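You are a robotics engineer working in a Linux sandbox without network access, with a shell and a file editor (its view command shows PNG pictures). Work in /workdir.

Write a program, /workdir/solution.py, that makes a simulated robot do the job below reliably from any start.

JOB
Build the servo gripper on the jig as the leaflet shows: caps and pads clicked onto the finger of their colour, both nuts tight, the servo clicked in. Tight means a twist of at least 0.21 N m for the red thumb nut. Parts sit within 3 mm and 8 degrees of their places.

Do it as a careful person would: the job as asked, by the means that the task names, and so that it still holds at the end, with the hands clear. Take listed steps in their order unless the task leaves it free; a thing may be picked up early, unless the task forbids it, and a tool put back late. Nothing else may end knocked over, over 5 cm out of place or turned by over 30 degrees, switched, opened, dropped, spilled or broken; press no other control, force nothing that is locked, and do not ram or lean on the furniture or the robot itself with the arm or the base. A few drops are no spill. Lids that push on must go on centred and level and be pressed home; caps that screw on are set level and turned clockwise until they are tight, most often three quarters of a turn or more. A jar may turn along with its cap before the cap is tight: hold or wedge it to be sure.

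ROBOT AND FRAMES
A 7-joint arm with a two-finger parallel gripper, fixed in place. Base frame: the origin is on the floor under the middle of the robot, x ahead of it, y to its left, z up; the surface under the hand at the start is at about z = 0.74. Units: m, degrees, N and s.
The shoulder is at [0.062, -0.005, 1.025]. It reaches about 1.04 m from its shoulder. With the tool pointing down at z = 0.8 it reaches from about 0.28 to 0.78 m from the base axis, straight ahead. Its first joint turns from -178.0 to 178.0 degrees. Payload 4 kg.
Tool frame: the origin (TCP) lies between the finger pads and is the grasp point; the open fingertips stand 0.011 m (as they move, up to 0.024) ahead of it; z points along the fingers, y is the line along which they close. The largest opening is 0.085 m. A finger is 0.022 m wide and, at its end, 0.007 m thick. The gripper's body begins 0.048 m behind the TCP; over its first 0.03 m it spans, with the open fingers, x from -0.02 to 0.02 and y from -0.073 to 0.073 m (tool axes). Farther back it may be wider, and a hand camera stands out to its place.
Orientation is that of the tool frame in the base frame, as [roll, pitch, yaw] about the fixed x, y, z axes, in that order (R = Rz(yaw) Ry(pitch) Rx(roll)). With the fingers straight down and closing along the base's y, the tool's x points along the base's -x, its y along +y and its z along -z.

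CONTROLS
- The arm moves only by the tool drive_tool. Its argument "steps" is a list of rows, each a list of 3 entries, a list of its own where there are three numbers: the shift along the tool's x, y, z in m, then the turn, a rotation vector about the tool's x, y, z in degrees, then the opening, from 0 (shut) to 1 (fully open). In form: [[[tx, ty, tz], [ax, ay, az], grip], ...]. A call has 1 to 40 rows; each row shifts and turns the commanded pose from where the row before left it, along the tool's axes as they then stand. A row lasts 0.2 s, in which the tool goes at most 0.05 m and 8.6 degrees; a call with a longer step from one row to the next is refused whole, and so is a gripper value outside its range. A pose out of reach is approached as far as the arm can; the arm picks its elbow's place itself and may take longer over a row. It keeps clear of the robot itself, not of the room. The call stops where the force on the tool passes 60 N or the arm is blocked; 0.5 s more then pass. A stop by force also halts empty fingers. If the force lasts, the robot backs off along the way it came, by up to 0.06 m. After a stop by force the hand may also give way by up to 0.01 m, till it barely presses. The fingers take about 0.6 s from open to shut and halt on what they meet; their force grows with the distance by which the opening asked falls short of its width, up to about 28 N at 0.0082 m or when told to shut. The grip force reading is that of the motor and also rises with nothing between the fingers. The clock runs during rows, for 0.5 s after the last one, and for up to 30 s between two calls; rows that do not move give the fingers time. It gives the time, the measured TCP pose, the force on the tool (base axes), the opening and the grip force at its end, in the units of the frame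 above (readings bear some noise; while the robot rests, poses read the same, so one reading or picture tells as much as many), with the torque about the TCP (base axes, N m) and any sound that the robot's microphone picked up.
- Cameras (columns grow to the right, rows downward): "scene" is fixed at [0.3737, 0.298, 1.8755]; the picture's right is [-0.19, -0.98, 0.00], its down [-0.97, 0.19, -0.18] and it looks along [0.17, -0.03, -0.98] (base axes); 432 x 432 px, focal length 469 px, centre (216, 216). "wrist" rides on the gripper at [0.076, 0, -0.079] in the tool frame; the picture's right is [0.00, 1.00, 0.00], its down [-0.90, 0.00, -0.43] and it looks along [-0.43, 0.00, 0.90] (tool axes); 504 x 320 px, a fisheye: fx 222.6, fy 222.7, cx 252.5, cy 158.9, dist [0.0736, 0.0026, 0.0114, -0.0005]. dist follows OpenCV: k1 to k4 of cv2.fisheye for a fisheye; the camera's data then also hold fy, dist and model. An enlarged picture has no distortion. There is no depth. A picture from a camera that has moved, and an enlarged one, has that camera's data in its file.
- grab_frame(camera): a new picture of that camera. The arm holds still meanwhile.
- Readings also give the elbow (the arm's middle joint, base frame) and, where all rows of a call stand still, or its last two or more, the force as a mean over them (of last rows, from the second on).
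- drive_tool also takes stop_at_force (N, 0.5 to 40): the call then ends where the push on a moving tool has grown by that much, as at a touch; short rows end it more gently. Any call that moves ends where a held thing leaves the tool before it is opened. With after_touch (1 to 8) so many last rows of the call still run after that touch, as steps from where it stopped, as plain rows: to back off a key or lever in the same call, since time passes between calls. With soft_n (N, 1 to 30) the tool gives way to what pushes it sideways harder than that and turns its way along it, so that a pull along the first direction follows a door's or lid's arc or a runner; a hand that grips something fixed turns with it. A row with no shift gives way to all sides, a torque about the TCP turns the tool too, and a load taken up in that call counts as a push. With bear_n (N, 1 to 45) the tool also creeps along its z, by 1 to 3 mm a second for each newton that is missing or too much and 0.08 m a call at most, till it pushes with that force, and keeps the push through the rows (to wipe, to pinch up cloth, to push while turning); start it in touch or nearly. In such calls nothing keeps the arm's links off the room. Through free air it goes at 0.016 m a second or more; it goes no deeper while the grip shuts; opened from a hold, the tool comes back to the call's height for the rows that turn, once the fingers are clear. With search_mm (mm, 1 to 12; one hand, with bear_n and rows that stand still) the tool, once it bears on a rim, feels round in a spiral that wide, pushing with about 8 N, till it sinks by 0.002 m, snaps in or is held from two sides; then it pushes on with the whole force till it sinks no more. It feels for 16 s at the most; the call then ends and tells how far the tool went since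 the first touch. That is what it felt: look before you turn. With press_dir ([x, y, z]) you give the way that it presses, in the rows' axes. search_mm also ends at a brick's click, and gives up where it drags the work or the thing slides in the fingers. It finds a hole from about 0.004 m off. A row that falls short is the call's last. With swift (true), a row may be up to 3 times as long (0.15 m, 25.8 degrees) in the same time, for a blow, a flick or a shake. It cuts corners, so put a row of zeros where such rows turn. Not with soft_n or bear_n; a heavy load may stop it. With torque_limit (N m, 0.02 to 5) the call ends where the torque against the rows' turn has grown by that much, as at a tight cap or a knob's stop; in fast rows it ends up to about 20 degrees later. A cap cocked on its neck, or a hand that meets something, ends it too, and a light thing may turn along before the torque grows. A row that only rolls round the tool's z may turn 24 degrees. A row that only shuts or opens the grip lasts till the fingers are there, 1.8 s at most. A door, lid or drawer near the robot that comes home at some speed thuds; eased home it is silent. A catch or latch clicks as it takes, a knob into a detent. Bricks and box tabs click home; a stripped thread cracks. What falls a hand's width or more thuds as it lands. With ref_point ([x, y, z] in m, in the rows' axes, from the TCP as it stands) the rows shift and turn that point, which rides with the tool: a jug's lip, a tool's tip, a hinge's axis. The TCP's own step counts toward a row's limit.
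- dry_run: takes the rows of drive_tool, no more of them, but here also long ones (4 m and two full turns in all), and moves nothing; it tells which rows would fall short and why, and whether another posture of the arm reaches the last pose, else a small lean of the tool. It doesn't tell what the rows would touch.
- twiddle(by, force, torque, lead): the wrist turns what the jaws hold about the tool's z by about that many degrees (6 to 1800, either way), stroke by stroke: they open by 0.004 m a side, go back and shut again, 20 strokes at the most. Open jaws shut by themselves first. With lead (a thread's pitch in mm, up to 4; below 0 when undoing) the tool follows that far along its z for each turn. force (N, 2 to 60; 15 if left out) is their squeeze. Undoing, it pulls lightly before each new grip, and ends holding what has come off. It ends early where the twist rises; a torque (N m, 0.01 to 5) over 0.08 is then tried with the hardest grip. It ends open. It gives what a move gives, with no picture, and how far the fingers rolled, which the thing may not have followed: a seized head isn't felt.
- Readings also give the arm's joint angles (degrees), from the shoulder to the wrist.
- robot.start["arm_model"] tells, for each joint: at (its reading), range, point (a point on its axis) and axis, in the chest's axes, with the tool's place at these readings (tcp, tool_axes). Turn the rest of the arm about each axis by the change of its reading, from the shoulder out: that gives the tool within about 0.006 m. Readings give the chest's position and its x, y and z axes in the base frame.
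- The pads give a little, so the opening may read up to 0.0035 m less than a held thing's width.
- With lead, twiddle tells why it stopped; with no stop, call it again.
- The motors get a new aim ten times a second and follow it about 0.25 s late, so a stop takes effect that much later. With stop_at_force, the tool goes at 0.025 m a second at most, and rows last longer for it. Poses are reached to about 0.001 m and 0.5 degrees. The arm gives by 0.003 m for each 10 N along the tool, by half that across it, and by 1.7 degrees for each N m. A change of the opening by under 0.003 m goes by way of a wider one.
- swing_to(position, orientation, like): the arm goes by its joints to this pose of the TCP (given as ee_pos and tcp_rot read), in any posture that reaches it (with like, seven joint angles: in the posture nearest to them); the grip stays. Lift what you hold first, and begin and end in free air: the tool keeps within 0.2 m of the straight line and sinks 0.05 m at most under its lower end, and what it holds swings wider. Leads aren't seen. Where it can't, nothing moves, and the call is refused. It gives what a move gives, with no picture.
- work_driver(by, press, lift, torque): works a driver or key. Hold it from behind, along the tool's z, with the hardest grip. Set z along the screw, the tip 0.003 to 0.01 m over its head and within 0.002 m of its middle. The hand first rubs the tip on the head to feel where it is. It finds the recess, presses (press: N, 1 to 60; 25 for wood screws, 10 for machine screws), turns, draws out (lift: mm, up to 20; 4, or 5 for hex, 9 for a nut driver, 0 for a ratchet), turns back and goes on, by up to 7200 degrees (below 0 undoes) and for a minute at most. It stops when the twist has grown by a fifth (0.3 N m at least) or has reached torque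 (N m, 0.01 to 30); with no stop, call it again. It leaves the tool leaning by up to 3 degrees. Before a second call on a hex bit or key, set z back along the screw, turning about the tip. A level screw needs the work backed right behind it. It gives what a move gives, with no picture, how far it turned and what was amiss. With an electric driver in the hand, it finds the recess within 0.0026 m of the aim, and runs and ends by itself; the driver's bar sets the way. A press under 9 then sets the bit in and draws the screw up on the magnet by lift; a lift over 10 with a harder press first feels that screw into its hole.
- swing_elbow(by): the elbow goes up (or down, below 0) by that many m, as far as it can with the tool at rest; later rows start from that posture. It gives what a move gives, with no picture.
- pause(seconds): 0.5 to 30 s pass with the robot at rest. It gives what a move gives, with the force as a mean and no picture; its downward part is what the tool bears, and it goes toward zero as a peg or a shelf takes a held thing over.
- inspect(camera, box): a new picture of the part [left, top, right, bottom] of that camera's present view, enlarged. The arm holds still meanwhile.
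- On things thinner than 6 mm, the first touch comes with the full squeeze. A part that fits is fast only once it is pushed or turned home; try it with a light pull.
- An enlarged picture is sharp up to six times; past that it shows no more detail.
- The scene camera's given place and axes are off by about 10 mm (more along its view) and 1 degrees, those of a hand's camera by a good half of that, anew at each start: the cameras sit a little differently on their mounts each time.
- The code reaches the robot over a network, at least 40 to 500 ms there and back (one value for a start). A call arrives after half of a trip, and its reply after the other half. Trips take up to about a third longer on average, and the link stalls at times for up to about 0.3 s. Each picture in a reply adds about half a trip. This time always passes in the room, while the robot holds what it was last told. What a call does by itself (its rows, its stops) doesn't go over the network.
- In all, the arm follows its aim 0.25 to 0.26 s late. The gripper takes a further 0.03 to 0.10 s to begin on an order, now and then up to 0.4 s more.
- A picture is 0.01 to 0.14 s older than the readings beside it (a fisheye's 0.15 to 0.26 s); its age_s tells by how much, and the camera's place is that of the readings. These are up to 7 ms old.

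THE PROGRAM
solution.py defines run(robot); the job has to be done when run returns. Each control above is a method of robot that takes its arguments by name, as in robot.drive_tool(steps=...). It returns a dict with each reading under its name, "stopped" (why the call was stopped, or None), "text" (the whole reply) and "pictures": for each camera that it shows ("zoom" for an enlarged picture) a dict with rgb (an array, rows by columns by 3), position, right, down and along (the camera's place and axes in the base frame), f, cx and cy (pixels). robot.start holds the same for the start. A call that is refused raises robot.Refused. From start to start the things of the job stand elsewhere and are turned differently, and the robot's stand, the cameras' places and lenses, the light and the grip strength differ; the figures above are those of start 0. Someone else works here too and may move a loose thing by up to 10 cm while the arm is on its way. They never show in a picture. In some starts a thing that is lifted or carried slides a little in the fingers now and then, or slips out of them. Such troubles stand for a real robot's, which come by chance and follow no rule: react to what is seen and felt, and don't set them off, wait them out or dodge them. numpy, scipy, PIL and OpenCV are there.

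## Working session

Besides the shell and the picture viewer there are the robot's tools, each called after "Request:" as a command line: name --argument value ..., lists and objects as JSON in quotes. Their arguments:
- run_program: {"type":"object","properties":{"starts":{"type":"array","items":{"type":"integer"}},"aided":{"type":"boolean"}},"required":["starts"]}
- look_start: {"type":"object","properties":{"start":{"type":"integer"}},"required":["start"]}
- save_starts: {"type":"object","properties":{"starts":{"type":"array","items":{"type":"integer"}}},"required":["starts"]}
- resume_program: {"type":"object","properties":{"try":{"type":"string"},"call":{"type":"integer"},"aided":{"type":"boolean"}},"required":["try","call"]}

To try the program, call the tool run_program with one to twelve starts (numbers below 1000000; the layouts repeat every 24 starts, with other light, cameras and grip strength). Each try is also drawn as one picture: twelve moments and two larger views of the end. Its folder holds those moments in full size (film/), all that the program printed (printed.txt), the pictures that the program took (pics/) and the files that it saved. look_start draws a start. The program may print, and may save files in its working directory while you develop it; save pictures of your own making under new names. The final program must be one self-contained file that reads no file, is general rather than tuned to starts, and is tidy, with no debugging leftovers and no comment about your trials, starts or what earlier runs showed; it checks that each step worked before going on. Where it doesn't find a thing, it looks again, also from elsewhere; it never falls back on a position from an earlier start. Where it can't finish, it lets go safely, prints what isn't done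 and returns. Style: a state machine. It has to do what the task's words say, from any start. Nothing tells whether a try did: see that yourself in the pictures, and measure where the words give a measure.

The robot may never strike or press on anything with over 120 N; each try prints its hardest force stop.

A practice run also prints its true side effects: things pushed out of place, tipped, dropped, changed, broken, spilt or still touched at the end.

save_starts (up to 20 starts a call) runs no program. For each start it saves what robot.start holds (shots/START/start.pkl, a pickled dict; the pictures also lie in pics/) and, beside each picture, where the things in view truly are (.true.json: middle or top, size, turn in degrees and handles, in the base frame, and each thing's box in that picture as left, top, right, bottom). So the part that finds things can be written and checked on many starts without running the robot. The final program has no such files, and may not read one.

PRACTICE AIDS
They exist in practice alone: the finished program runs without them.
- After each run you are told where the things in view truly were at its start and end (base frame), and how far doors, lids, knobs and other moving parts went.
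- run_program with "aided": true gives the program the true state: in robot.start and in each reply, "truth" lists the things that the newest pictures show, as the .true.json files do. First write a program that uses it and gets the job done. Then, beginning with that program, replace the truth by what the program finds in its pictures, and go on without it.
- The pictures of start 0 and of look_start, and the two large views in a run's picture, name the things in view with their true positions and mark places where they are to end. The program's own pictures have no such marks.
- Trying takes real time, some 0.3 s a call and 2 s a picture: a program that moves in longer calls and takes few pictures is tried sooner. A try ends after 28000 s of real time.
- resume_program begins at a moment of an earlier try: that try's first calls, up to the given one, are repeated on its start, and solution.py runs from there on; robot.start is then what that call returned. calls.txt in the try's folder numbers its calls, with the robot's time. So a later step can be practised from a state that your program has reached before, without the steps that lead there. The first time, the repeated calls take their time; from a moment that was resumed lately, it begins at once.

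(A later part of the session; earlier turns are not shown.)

View /workdir/tmp/o0.png

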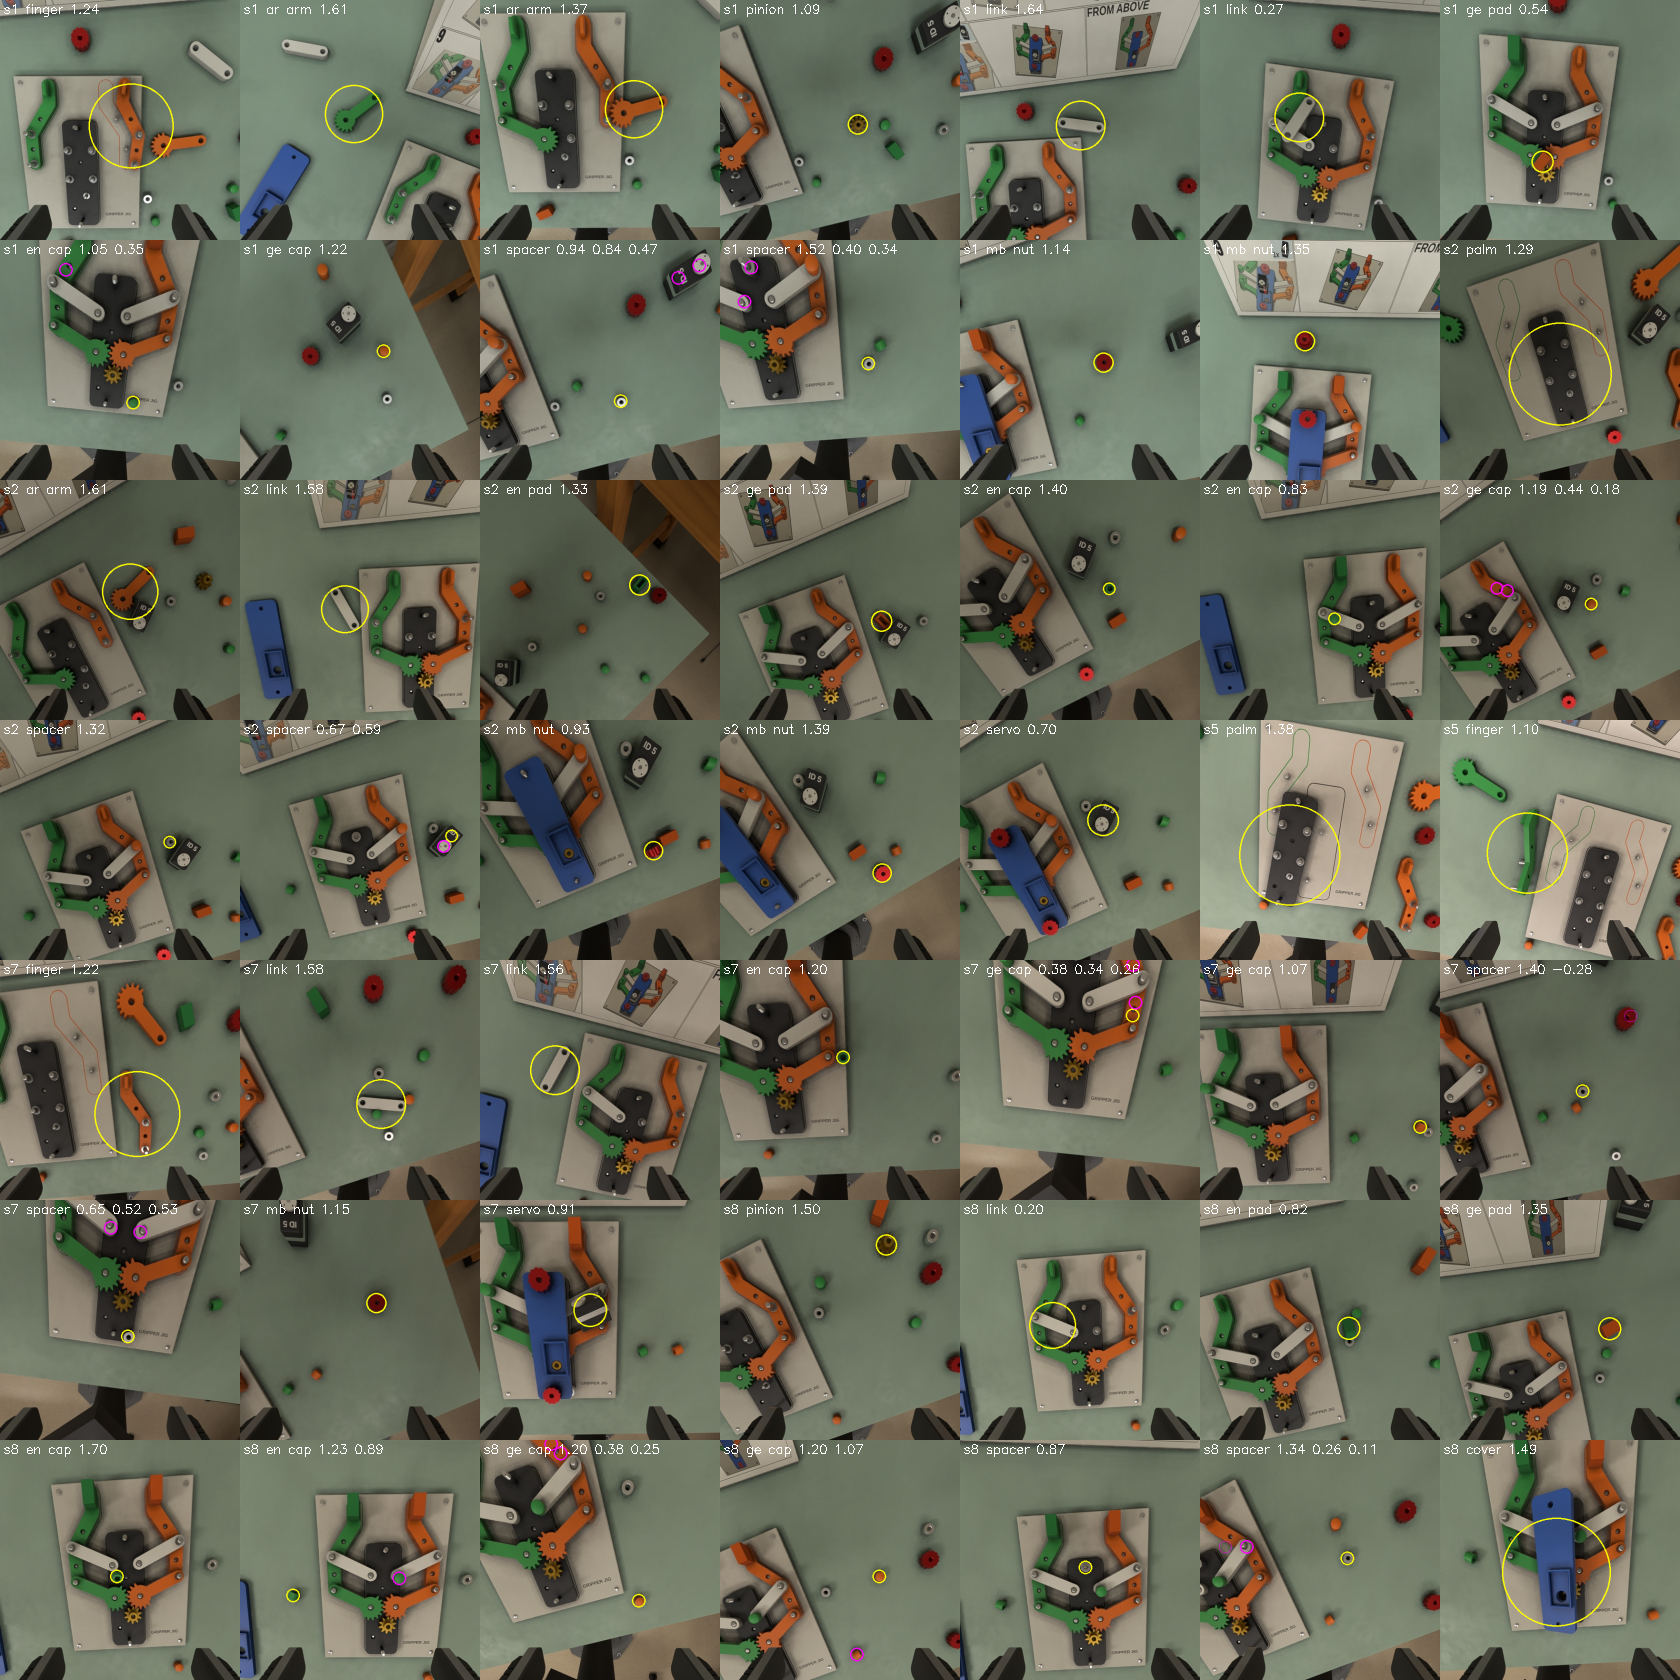

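View /workdir/tmp/o1.png

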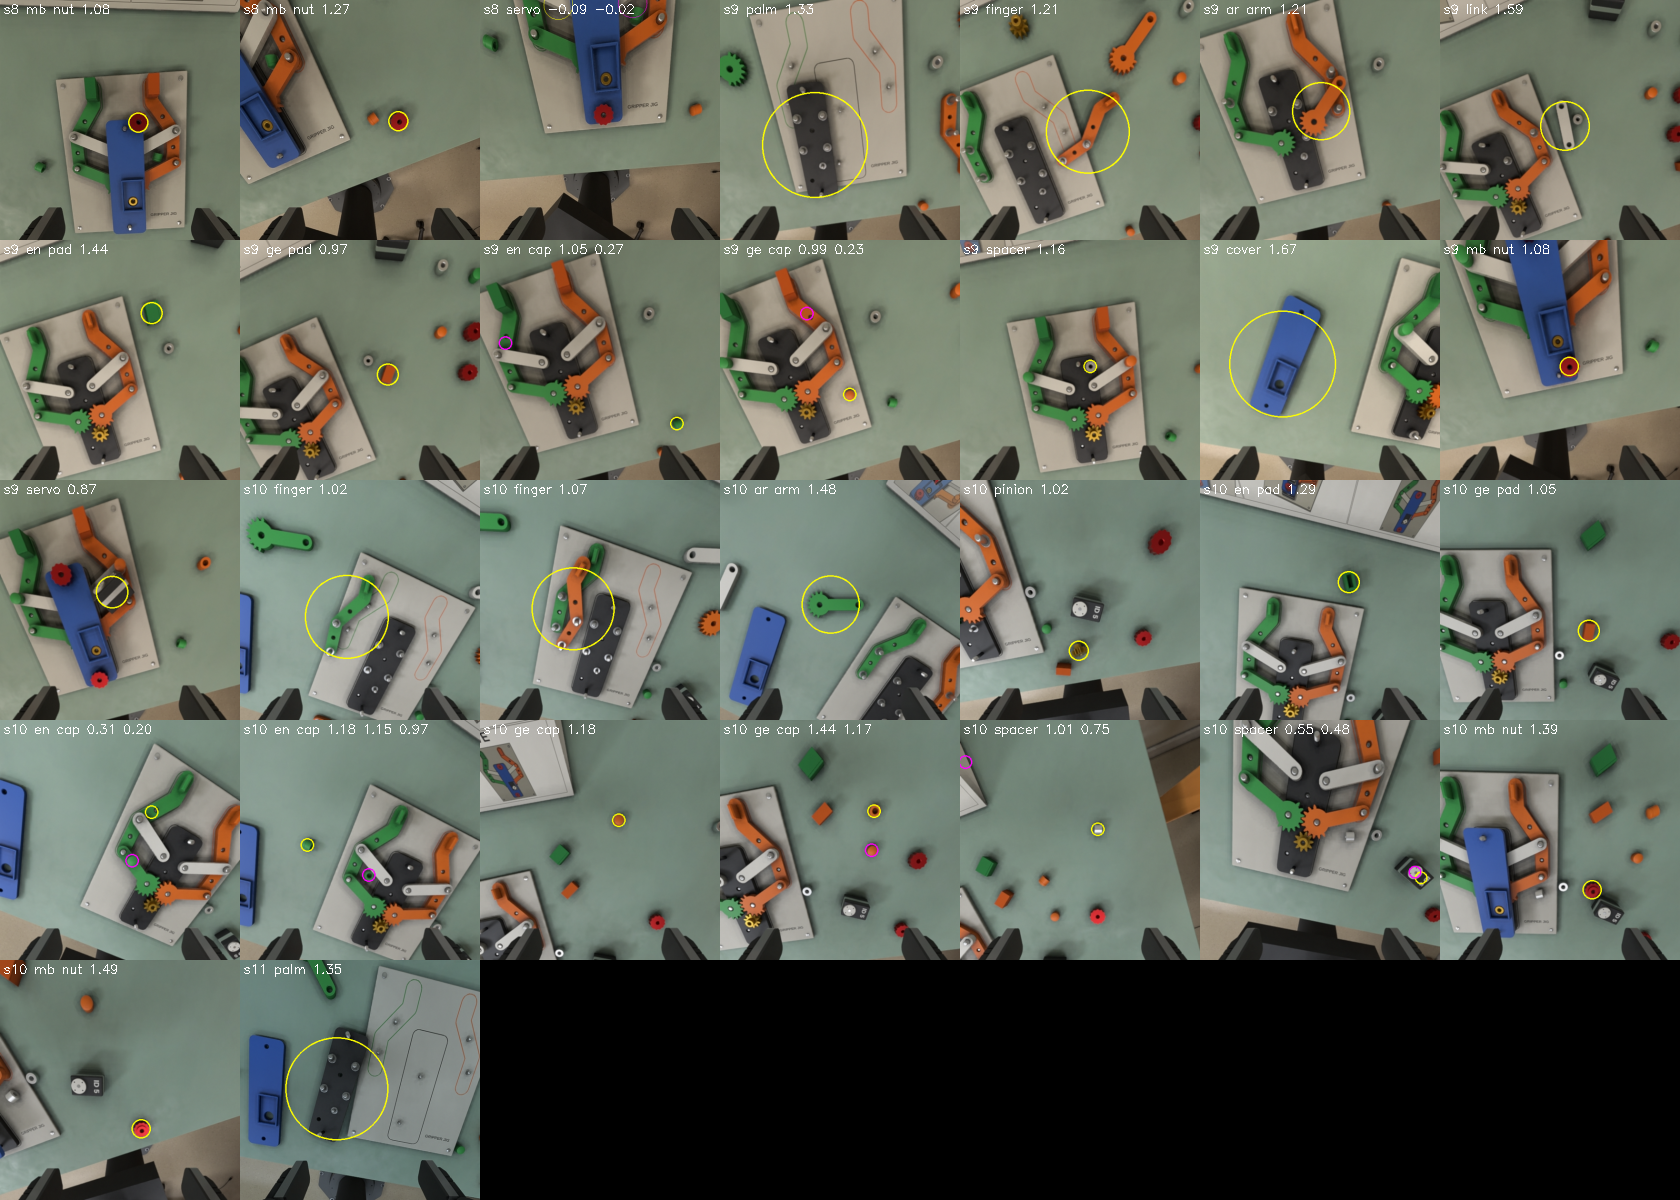

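```bash
cd /workdir && wc -l src/*.py dev/*.py && cat build.sh && cat dev/opt.py && cat src/a_base.py src/b_parts.py
```

```text
   168 src/a_base.py
   257 src/b_parts.py
   185 src/c_arm.py
   147 src/d_cam.py
   111 src/e_jig.py
   280 src/f_see.py
   109 src/g_bench.py
   199 src/g_fallen.py
   306 src/h_plan.py
   416 src/i_build.py
    35 dev/bundle.py
    49 dev/collect.py
     9 dev/ed.py
    51 dev/fitjig.py
    31 dev/geo.py
    60 dev/lib.py
     2 dev/opt.py
    10 dev/pics.py
    61 dev/ringfit.py
    15 dev/show.py
    26 dev/t1.py
    34 dev/t2.py
   135 dev/trace.py
    91 dev/xlib.py
  2787 total
#!/bin/bash
# usage: build.sh [extra files appended after the sources]
cd /workdir; cat src/[a-z]_*.py "$@" > solution.py; python3 -c "import ast;ast.parse(open('solution.py').read())"
STATES='find_jig calibrate survey search look_round examine rescue unwind choose approach pick park carry_over align insert click screw tighten release check finish lost recover give_up'.split()
OPT.update(stress=0.8,chars=110)
"""Builds the servo gripper on its jig.

The hand camera finds the jig and is calibrated on the jig's printed outlines. Each part is then
found by its colour and shape, gripped, measured in the fingers, lowered onto its pins under force
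control and checked in place. A state machine (class Builder) leads through these steps.

Lengths are in mm and angles in degrees; poses are 4 x 4 matrices. The jig's frame lies on the jig's
top, under the middle of the palm, with x toward the orange finger and y toward the fingertips.
"""
from dataclasses import dataclass, field
from functools import cached_property

import cv2
import numpy as np
from scipy import ndimage
from scipy.optimize import least_squares
from scipy.spatial import ConvexHull, cKDTree
from scipy.spatial.transform import Rotation

TABLE_Z = 740.0


# ---------------------------------------------------------------- geometry

def frame(position=(0, 0, 0), rotation=np.eye(3)):
    pose = np.eye(4)
    pose[:3, :3], pose[:3, 3] = rotation, position
    return pose


def turn(*vector):
    return Rotation.from_rotvec(np.array(vector, float), degrees=True).as_matrix()


def turn_of(rotation):
    return Rotation.from_matrix(rotation[:3, :3]).as_rotvec(degrees=True)


def flat(x, y, z, yaw=0.0):
    return frame((x, y, z), turn(0, 0, yaw))


def nudge(step):
    """The pose of a shift and a rotation vector, given as six numbers."""
    return frame(step[:3], turn(*step[3:6]))


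def nudges(steps):
    poses = np.tile(np.eye(4), (len(steps), 1, 1))
    poses[:, :3, 3], poses[:, :3, :3] = steps[:, :3], Rotation.from_rotvec(steps[:, 3:], degrees=True).as_matrix()
    return poses


def raised(pose, height):
    return flat(0, 0, height) @ pose


def inverse(pose):
    return frame(-pose[:3, :3].T @ pose[:3, 3], pose[:3, :3].T)


def carry(pose, points):
    return np.asarray(points, float) @ pose[:3, :3].T + pose[:3, 3]


def carry_all(poses, points):
    """The x, y and z of the points, one row for each pose."""
    moved = (poses[:, :3, :3].reshape(-1, 3) @ points.T).reshape(len(poses), 3, -1) + poses[:, :3, 3:]
    return moved[:, 0], moved[:, 1], moved[:, 2]


def wrap(angle, period=360.0):
    return (angle + period / 2) % period - period / 2


def heading(vector):
    return np.degrees(np.arctan2(vector[1], vector[0]))


def direction(angle):
    return np.stack([np.cos(np.radians(angle)), np.sin(np.radians(angle))], -1)


def yaw_of(pose):
    return heading(pose[:2, 0])


def angle_between(a, b):
    return np.degrees(np.arccos(np.clip(a @ b, -1, 1)))


def tilt_of(pose):
    return np.degrees(np.arccos(np.clip(abs(pose[2, 2]), 0, 1)))


def apart(a, b):
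    """The distance between two poses, seen from above."""
    return np.linalg.norm(a[:2, 3] - b[:2, 3])


def at_height(points, z):
    return np.c_[points, np.full(len(points), float(z))]


def pointing_down(yaw, lean=0.0, bank=0.0):
    """Tool axes with the camera toward yaw; a lean tips the fingers that way too, a bank raises the tool's y."""
    return turn(0, 0, yaw) @ np.diag([1.0, -1.0, -1.0]) @ turn(-bank, 0, 0) @ turn(0, lean, 0)


def tool_yaw(pose):
    return heading(pose[:2, 1]) + 90


def arc(centre, radius, start, end, step=10):
    count = int(np.ceil(abs(end - start) / step)) + 1
    return np.asarray(centre, float) + radius * direction(np.linspace(start, end, count))


def circle(centre, radius):
    return arc(centre, radius, 0, 360)[:-1]


def box(centre, half_x, half_y, radius=0.0):
    corners = [(1, 1), (-1, 1), (-1, -1), (1, -1)]
    if radius == 0:
        return np.array(corners) * (half_x, half_y) + np.asarray(centre, float)
    inner = np.array(corners) * (half_x - radius, half_y - radius) + centre
    return np.vstack([arc(c, radius, 90 * i, 90 * i + 90) for i, c in enumerate(inner)])


def band(spine, radius):
    """The outline, counter-clockwise, of all that lies within radius of a polyline."""
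    outline = []
    for line in (np.array(spine, float), np.array(spine, float)[::-1]):
        sides = [heading(b - a) - 90 for a, b in zip(line, line[1:])]
        for joint, before, after in zip(line[1:], sides, sides[1:]):
            bend = wrap(after - before)
            if bend > 0:
                outline.append(arc(joint, radius, before, before + bend))
            else:
                outline.append([joint + radius / np.cos(np.radians(bend / 2)) * direction(before + bend / 2)])
        outline.append(arc(line[-1], radius, sides[-1], sides[-1] + 180))
    return np.vstack(outline)


def mirrored(outline):
    return (np.asarray(outline, float) * (-1, 1))[::-1]


def lattice(*ranges):
    return np.stack(np.meshgrid(*ranges, indexing="ij"), -1).reshape(-1, len(ranges)).astype(float)


def rim(outline, spacing, shift=0.0):
    """Evenly spaced points round an outline."""
    loop = np.vstack([outline, outline[:1]])
    length = np.r_[0, np.cumsum(np.linalg.norm(np.diff(loop, axis=0), axis=1))]
    places = np.linspace(0, length[-1], max(8, int(length[-1] / spacing)), endpoint=False) + spacing / 2 + shift
    return np.stack([np.interp(places % length[-1], length, loop[:, k]) for k in (0, 1)], 1)


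def along(outline, z, spacing, corners=False):
    """Points round a counter-clockwise outline and their outward normals, with or without those at corners."""
    chord = rim(outline, spacing, 0.5) - rim(outline, spacing, -0.5)
    span = np.linalg.norm(chord, axis=1)
    normals = np.c_[chord[:, 1], -chord[:, 0]] / span[:, None]
    kept = corners | (span > 0.985)
    return at_height(rim(outline, spacing), z)[kept], at_height(normals, 0)[kept]


# ---------------------------------------------------------------- the parts and their places

UP = np.array([0, 0, 1.0])
PAINTS = [None, "white", "", "hole"]


@dataclass
class Solid:
    """An upright prism. colour: None where it is that of the part, "" for bare metal. sharp: it shows its edges."""
    outline: np.ndarray
    low: float
    high: float
    colour: str = None
    sharp: bool = True


@dataclass
class Hold:
    """A way to grip a part: where, across which direction (None: any), how wide, and the fingertips' height.

    builds: the part can be fitted so. middle: the height of the middle of the gripped faces.
    """
    point: tuple
    across: float
    width: float
    height: float
    cost: float = 0.0
    builds: bool = True
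    middle: float = 5.0


@dataclass(eq=False)
class Kind:
    """A sort of part, standing on z = 0.

    rims: the outline and the height of each hole's mouth. period: its symmetry about z, in degrees.
    reversible: it is the same upside down.
    """
    name: str
    colour: str
    solids: list
    holds: list
    rims: list = field(default_factory=list)
    period: float = 360.0
    reversible: bool = False

    def __post_init__(self):
        self.height = max(solid.high for solid in self.solids)
        self.outline = self.solids[0].outline
        self.middle = np.r_[(self.outline.min(0) + self.outline.max(0)) / 2, 0]
        self.radius = np.linalg.norm(self.outline - self.middle[:2], axis=1).max()
        self.relief = np.zeros((2 * int(4 * self.radius + 8),) * 2, np.float32)
        self.underside = np.full_like(self.relief, np.inf)
        for solid in self.solids:
            if solid.low > 0 or solid is self.solids[0]:
                cv2.fillPoly(self.relief, [self.cells(solid.outline)], solid.high)
        for solid in sorted(self.solids, key=lambda solid: -solid.low):
            cv2.fillPoly(self.underside, [self.cells(solid.outline)], solid.low)
        inner = lattice(*[np.arange(-self.radius, self.radius, 5)] * 2) + self.middle[:2]
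        tops = np.vstack([np.c_[inner, self.top(inner)]]
                         + [at_height(rim(s.outline, 2), z) for s in self.solids for z in np.arange(s.high, s.low, -7)])
        self.cloud = tops[tops[:, 2] > 0]

    def cells(self, points):
        cells = np.rint(4 * (points[..., :2] - self.middle[:2]) + len(self.relief) / 2)
        return np.clip(cells, 0, len(self.relief) - 1).astype(np.int32)

    def top(self, points):
        """The part's height at these points of its own frame; 0 beside it."""
        cells = self.cells(points)
        return self.relief[cells[..., 1], cells[..., 0]]

    def contains(self, points):
        cells = self.cells(points)
        return (points[:, 2] < self.top(points)) & (points[:, 2] > self.underside[cells[:, 1], cells[:, 0]])

    def bares(self, points, normals):
        return self.contains(points - 0.45 * normals) & ~self.contains(points + 0.45 * normals)

    @cached_property
    def skin(self):
        """One row for each square mm of the surface, shuffled: point, normal and index into PAINTS."""
        rows = []
        for solid in self.solids:
            inner = lattice(*map(np.arange, solid.outline.min(0) + 0.5, solid.outline.max(0)))
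            sides, outward = along(solid.outline, 0, 1, True)
            faces = [(at_height(inner, solid.low), -UP), (at_height(inner, solid.high), UP)]
            faces += [(sides + z * UP, outward) for z in np.arange(solid.low + 0.5, solid.high)]
            for points, normals in faces:
                face = np.c_[points, normals + 0 * points, np.full(len(points), PAINTS.index(solid.colour))]
                rows.append(face[self.bares(points, normals)])
        rows = np.random.default_rng(0).permutation(np.vstack(rows)).astype(np.float32)
        for outline, z in self.rims:
            mouth = cv2.fillPoly(np.zeros_like(self.relief), [self.cells(outline)], 1)[tuple(self.cells(rows).T[::-1])]
            rows[(mouth > 0) & (np.abs(rows[:, 2] - z) < 0.1), 6] = PAINTS.index("hole")
        return rows

    @cached_property
    def core(self):
        return self.skin[:, :3].mean(0)

    @cached_property
    def rests(self):
        """The directions of the part's frame that can point up while it lies on a level surface."""
        corners = np.vstack([at_height(s.outline, z) for s in self.solids for z in (s.low, s.high)])
        planes = ConvexHull(corners - self.core).equations
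        feet = -planes[:, 3:] * planes[:, :3]
        return -planes[(feet @ planes[:, :3].T + planes[:, 3]).max(1) < 0.01, :3]

    @cached_property
    def creases(self):
        """One row for each piece of an edge, shuffled: its middle, its extent and the normals of both faces."""
        rows = []
        for solid in (solid for solid in self.solids if solid.sharp):
            for z, face in ((solid.low, -UP), (solid.high, UP)):
                points, outward = along(solid.outline, z, 1, True)
                other = np.where(self.bares(points - 0.5 * outward, face)[:, None], face, outward)
                rows.append(np.c_[points, np.cross(UP, outward), outward, other][self.bares(points - face, outward)])
            if cv2.isContourConvex(np.float32(solid.outline)):
                sides = np.cross(at_height(np.roll(solid.outline, -1, 0) - solid.outline, 0), UP)
                sides /= np.linalg.norm(sides, axis=1)[:, None]
                rows += [np.c_[at_height(solid.outline, z), 3 * UP + 0 * sides, sides, np.roll(sides, 1, 0)]
                         for z in np.arange(solid.low + 1.5, solid.high, 3)]
        for outline, z in self.rims:
            points, outward = along(outline, z, 1)
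            face = (UP if z > 1 else -UP) + 0 * points
            rows.append(np.c_[points, np.cross(UP, outward), face, face])
        return np.random.default_rng(0).permutation(np.vstack(rows)).astype(np.float32)

    def corners(self, margin=0.0):
        low, high = self.outline.min(0) - margin, self.outline.max(0) + margin
        return np.array([(x, y, z) for x in (low[0], high[0]) for y in (low[1], high[1]) for z in (0, self.height)])


@dataclass
class Step:
    """A part and its place in the frame of what it sits on. lead: how far it slides on. fit: how it is fixed."""
    kind: Kind
    place: np.ndarray
    lead: float
    on: str = "jig"
    fit: str = "loose"


JIG_HEIGHT = 8.0
JIG_PLATE = box((0, 30), 105, 135)
JIG_PINS = [(0, 25), (-15, -60), (79.3, 47.5), (-79.3, 47.5), (62.3, 96.5), (-62.3, 96.5)]
FINGER_ORIGIN = np.array([79.3, 22.5])
FINGER_SPINE = np.array([(0, 0), (0, 50), (-34, 98), (-34, 124)], float)
PINION_AXIS = (7.66, -35.7)
POCKET = (7.66, -24.7)
STUDS = [(0, 80), (0, -80)]


def teeth(angles, flank):
    """The outline of gear teeth; flank holds pairs of radius and half width, from the root out."""
    tooth = np.array([(r, -w) for r, w in flank] + [(r, w) for r, w in flank[::-1]])
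    return np.vstack([tooth @ turn(0, 0, angle)[:2, :2].T for angle in angles])


def holes(centres, radius, z):
    return [(circle(centre, radius), z) for centre in centres]


def pin(centre, radius, top, collar=None):
    """A steel pin that stands on a part 10 mm thick."""
    collars = [Solid(circle(centre, collar), 10, 10.5, "white")] if collar else []
    return collars + [Solid(circle(centre, radius), 10, top, "")]


def finger(colour, side):
    flip = np.array([side, 1])
    spine = FINGER_SPINE * flip
    slant = heading(spine[2] - spine[1])
    solids = [Solid(band(spine, 10), 0, 10), Solid(box(flip * (-34, 116), 3, 9), 10, 25)]
    solids += pin(spine[0], 4, 28, 7) + pin(spine[1], 4, 28, 7)
    holds = [Hold(spine[1] + way * direction(slant), slant + 90, 20, 1.5, cost)
             for way, cost in ((17, 0), (28, 2), (40, 5))]
    holds += [Hold((0, way), 0, 20, 1.5, cost) for way, cost in ((33, 1), (18, 5))]
    holds += [Hold(spine[1], None, 8, 12.5, 10, False, 19)]
    return Kind(colour + " finger", colour, solids, holds, holes([(0, 25), (-17 * side, 74)], 3.7, 10))


def gear_arm(colour, way, angles):
    end = 65 * direction(way)
    rim = teeth(angles, [(16.7, 1.85), (20, 1.45), (22, 0.55)])
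    outline = np.vstack([arc(end, 9, way - 90, way + 90), arc((0, 0), 16.8, way + 32.4, angles[0] - 6.5), rim,
                         arc((0, 0), 16.8, angles[-1] + 6.5, way + 360 - 32.4)])
    holds = [Hold(reach * direction(way), way + 90, 18, 1.5, cost) for reach, cost in ((32, 0), (42, 2), (52, 6))]
    holds += [Hold((0, 0), way + 90 + off, 43, 1.5, 10, False) for off in (-30, 0, 30)]
    return Kind(colour + " gear arm", colour, [Solid(outline, 0, 10)], holds, holes([(0, 0), end], 4.8, 10))


def cap(colour):
    solids = [Solid(circle((0, 0), 8), 0.3, 12.2), Solid(circle((0, 0), 5.8), 12.2, 13.8, sharp=False)]
    return Kind(colour + " cap", colour, solids, [Hold((0, 0), None, 16, 2.5, middle=6)], holes([(0, 0)], 4.3, 0.3), 0)


def pad(colour):
    solids = [Solid(box((0, 0), 8, 14), 0, 17.4), Solid(box((0, 0), 7.4, 13.4), 17.4, 20.8)]
    holds = [Hold((0, 0), *grip, middle=10) for grip in ((0, 16, 5), (0, 16, 11.5, 4), (90, 28, 5, 5))]
    return Kind(colour + " pad", colour, solids, holds, [(box((0, 0), 3.3, 9.3), 0)], 180)


PLATE = box((0, 0), 28, 93, 8)
PALM = Kind("palm", "black",
            [Solid(PLATE, 0, 10)] + pin(PINION_AXIS, 3, 28, 6) + pin(STUDS[0], 3, 38) + pin(STUDS[1], 3, 38)
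            + [solid for x in (-20.4, 20.4) for y in (-5, 45) for solid in pin((x, y), 4, 21.5, 7)],
            [Hold((0, y), 0, 56, 1.5, abs(y) / 6) for y in (0, -18, 18, -32, 32)]
            + [Hold((0, -5), 0, 48.8, 12, 10, False, 16)], holes(JIG_PINS[:2], 3.9, 10))
LINK = Kind("link", "white", [Solid(band([(-32.5, 0), (32.5, 0)], 9), 0, 10)],
            [Hold((x, 0), 90, 18, 1.5, abs(x) / 5) for x in (0, -12, 12, -22, 22)],
            [hole for z in (0, 10) for hole in holes([(-32.5, 0), (32.5, 0)], 4.8, z)], 180, True)
PINION = Kind("pinion", "brass",
              [Solid(teeth(85.5 + 36 * np.arange(10), [(9.2, 1.8), (11.7, 1.6), (14.5, 0.6)]), 0, 10),
               Solid(circle((0, 0), 7), 10, 19)],
              [Hold((0, 0), None, 14, 11.5, middle=15), Hold((0, 0), None, 28.5, 1.5, 3, False)],
              holes([(0, 0)], 4, 19) + holes([(0, 0)], 3.5, 0), 36)
SPACER = Kind("spacer", "white", [Solid(circle((0, 0), 7.9), 0.3, 12, "")], [Hold((0, 0), None, 16, 2.5, middle=6)],
              holes([(0, 0)], 4.2, 12) + holes([(0, 0)], 4.2, 0.3), 0, True)
COVER = Kind("cover", "blue",
             [Solid(PLATE, 0, 8), Solid(box(POCKET, 17.5, 26.5), 8, 14), Solid(box(POCKET, 14.5, 23.5)[::-1], 8, 8)],
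             [Hold((0, y), 0, 56, 1.2, abs(y + 3) / 6) for y in (-3, -20, 14, -35, 30)]
             + [Hold(POCKET, 90, 53, 9, 10, False, 11)], holes(STUDS, 3.9, 8) + holes([PINION_AXIS], 8.4, 8))
FLUTES = np.tile([14, 14, 12.75, 12.75], 12)[:, None] * direction(7.5 * np.arange(48) - 3.75)
NUT = Kind("thumb nut", "red", [Solid(FLUTES, 3.3, 16), Solid(circle((0, 0), 8), 0, 3.3)],
           [Hold((0, 0), None, 27.5, 6.5, middle=10)], holes([(0, 0)], 4, 16) + holes([(0, 0)], 3.5, 0), 30)
CASE = box((0, 0), 14, 23, 2)
SERVO = Kind("servo", "black", [Solid(CASE, 1, 15.5), Solid(CASE, 15.5, 23.5, "white"), Solid(CASE, 23.5, 35),
                                Solid(circle((0, -11), 10.5), 35, 39, "white")],
             [Hold((0, 0), 0, 28, 15, middle=18), Hold((0, 0), 90, 46, 15, 4, middle=18)])
FINGERS = {"green": finger("green", -1), "orange": finger("orange", 1)}
GEAR_ARMS = {"green": gear_arm("green", 155, 236.25 + 22.5 * np.arange(9)),
             "orange": gear_arm("orange", 25, 112.5 + 22.5 * np.arange(10))}
CAPS = {colour: cap(colour) for colour in FINGERS}
PADS = {colour: pad(colour) for colour in FINGERS}
KINDS = [PALM, COVER, *FINGERS.values(), *GEAR_ARMS.values(), LINK, SERVO, NUT, PINION, *PADS.values(),
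         *CAPS.values(), SPACER]
JIG = Kind("jig", "white", [Solid(JIG_PLATE, 0, JIG_HEIGHT)]
           + [Solid(circle(place, 3), JIG_HEIGHT, JIG_HEIGHT + 8, "") for place in JIG_PINS], [])

SIDES = {"green": -1, "orange": 1}
LEAFLET = [
    Step(PALM, flat(0, 0, 0), 8),
    *[Step(FINGERS[c], flat(79.3 * s, 22.5, 0), 8) for c, s in SIDES.items()],
    *[Step(GEAR_ARMS[c], flat(20.4 * s, -5, 10.5), 17.5, "palm") for c, s in SIDES.items()],
    Step(PINION, flat(*PINION_AXIS, 10.5), 17.5, "palm"),
    *[Step(LINK, flat(49.85 * s, 58.75, 10.5, 25 * s), 17.5, "palm") for s in SIDES.values()],
    *[Step(PADS[c], flat(-34 * s, 116, 10), 15, c + " finger", "click") for c, s in SIDES.items()],
    *[Step(CAPS[c], flat(0, y, 20.5), 7.5, c + " finger", "click") for c in SIDES for y in (0, 50)],
    *[Step(SPACER, flat(*stud, 10), 28, "palm") for stud in STUDS],
    Step(COVER, flat(0, 0, 22), 16, "palm"),
    *[Step(NUT, flat(*stud, 30), 8, "palm", "screw") for stud in STUDS],
    Step(SERVO, flat(*POCKET, 8), 6, "cover", "click"),
]
```

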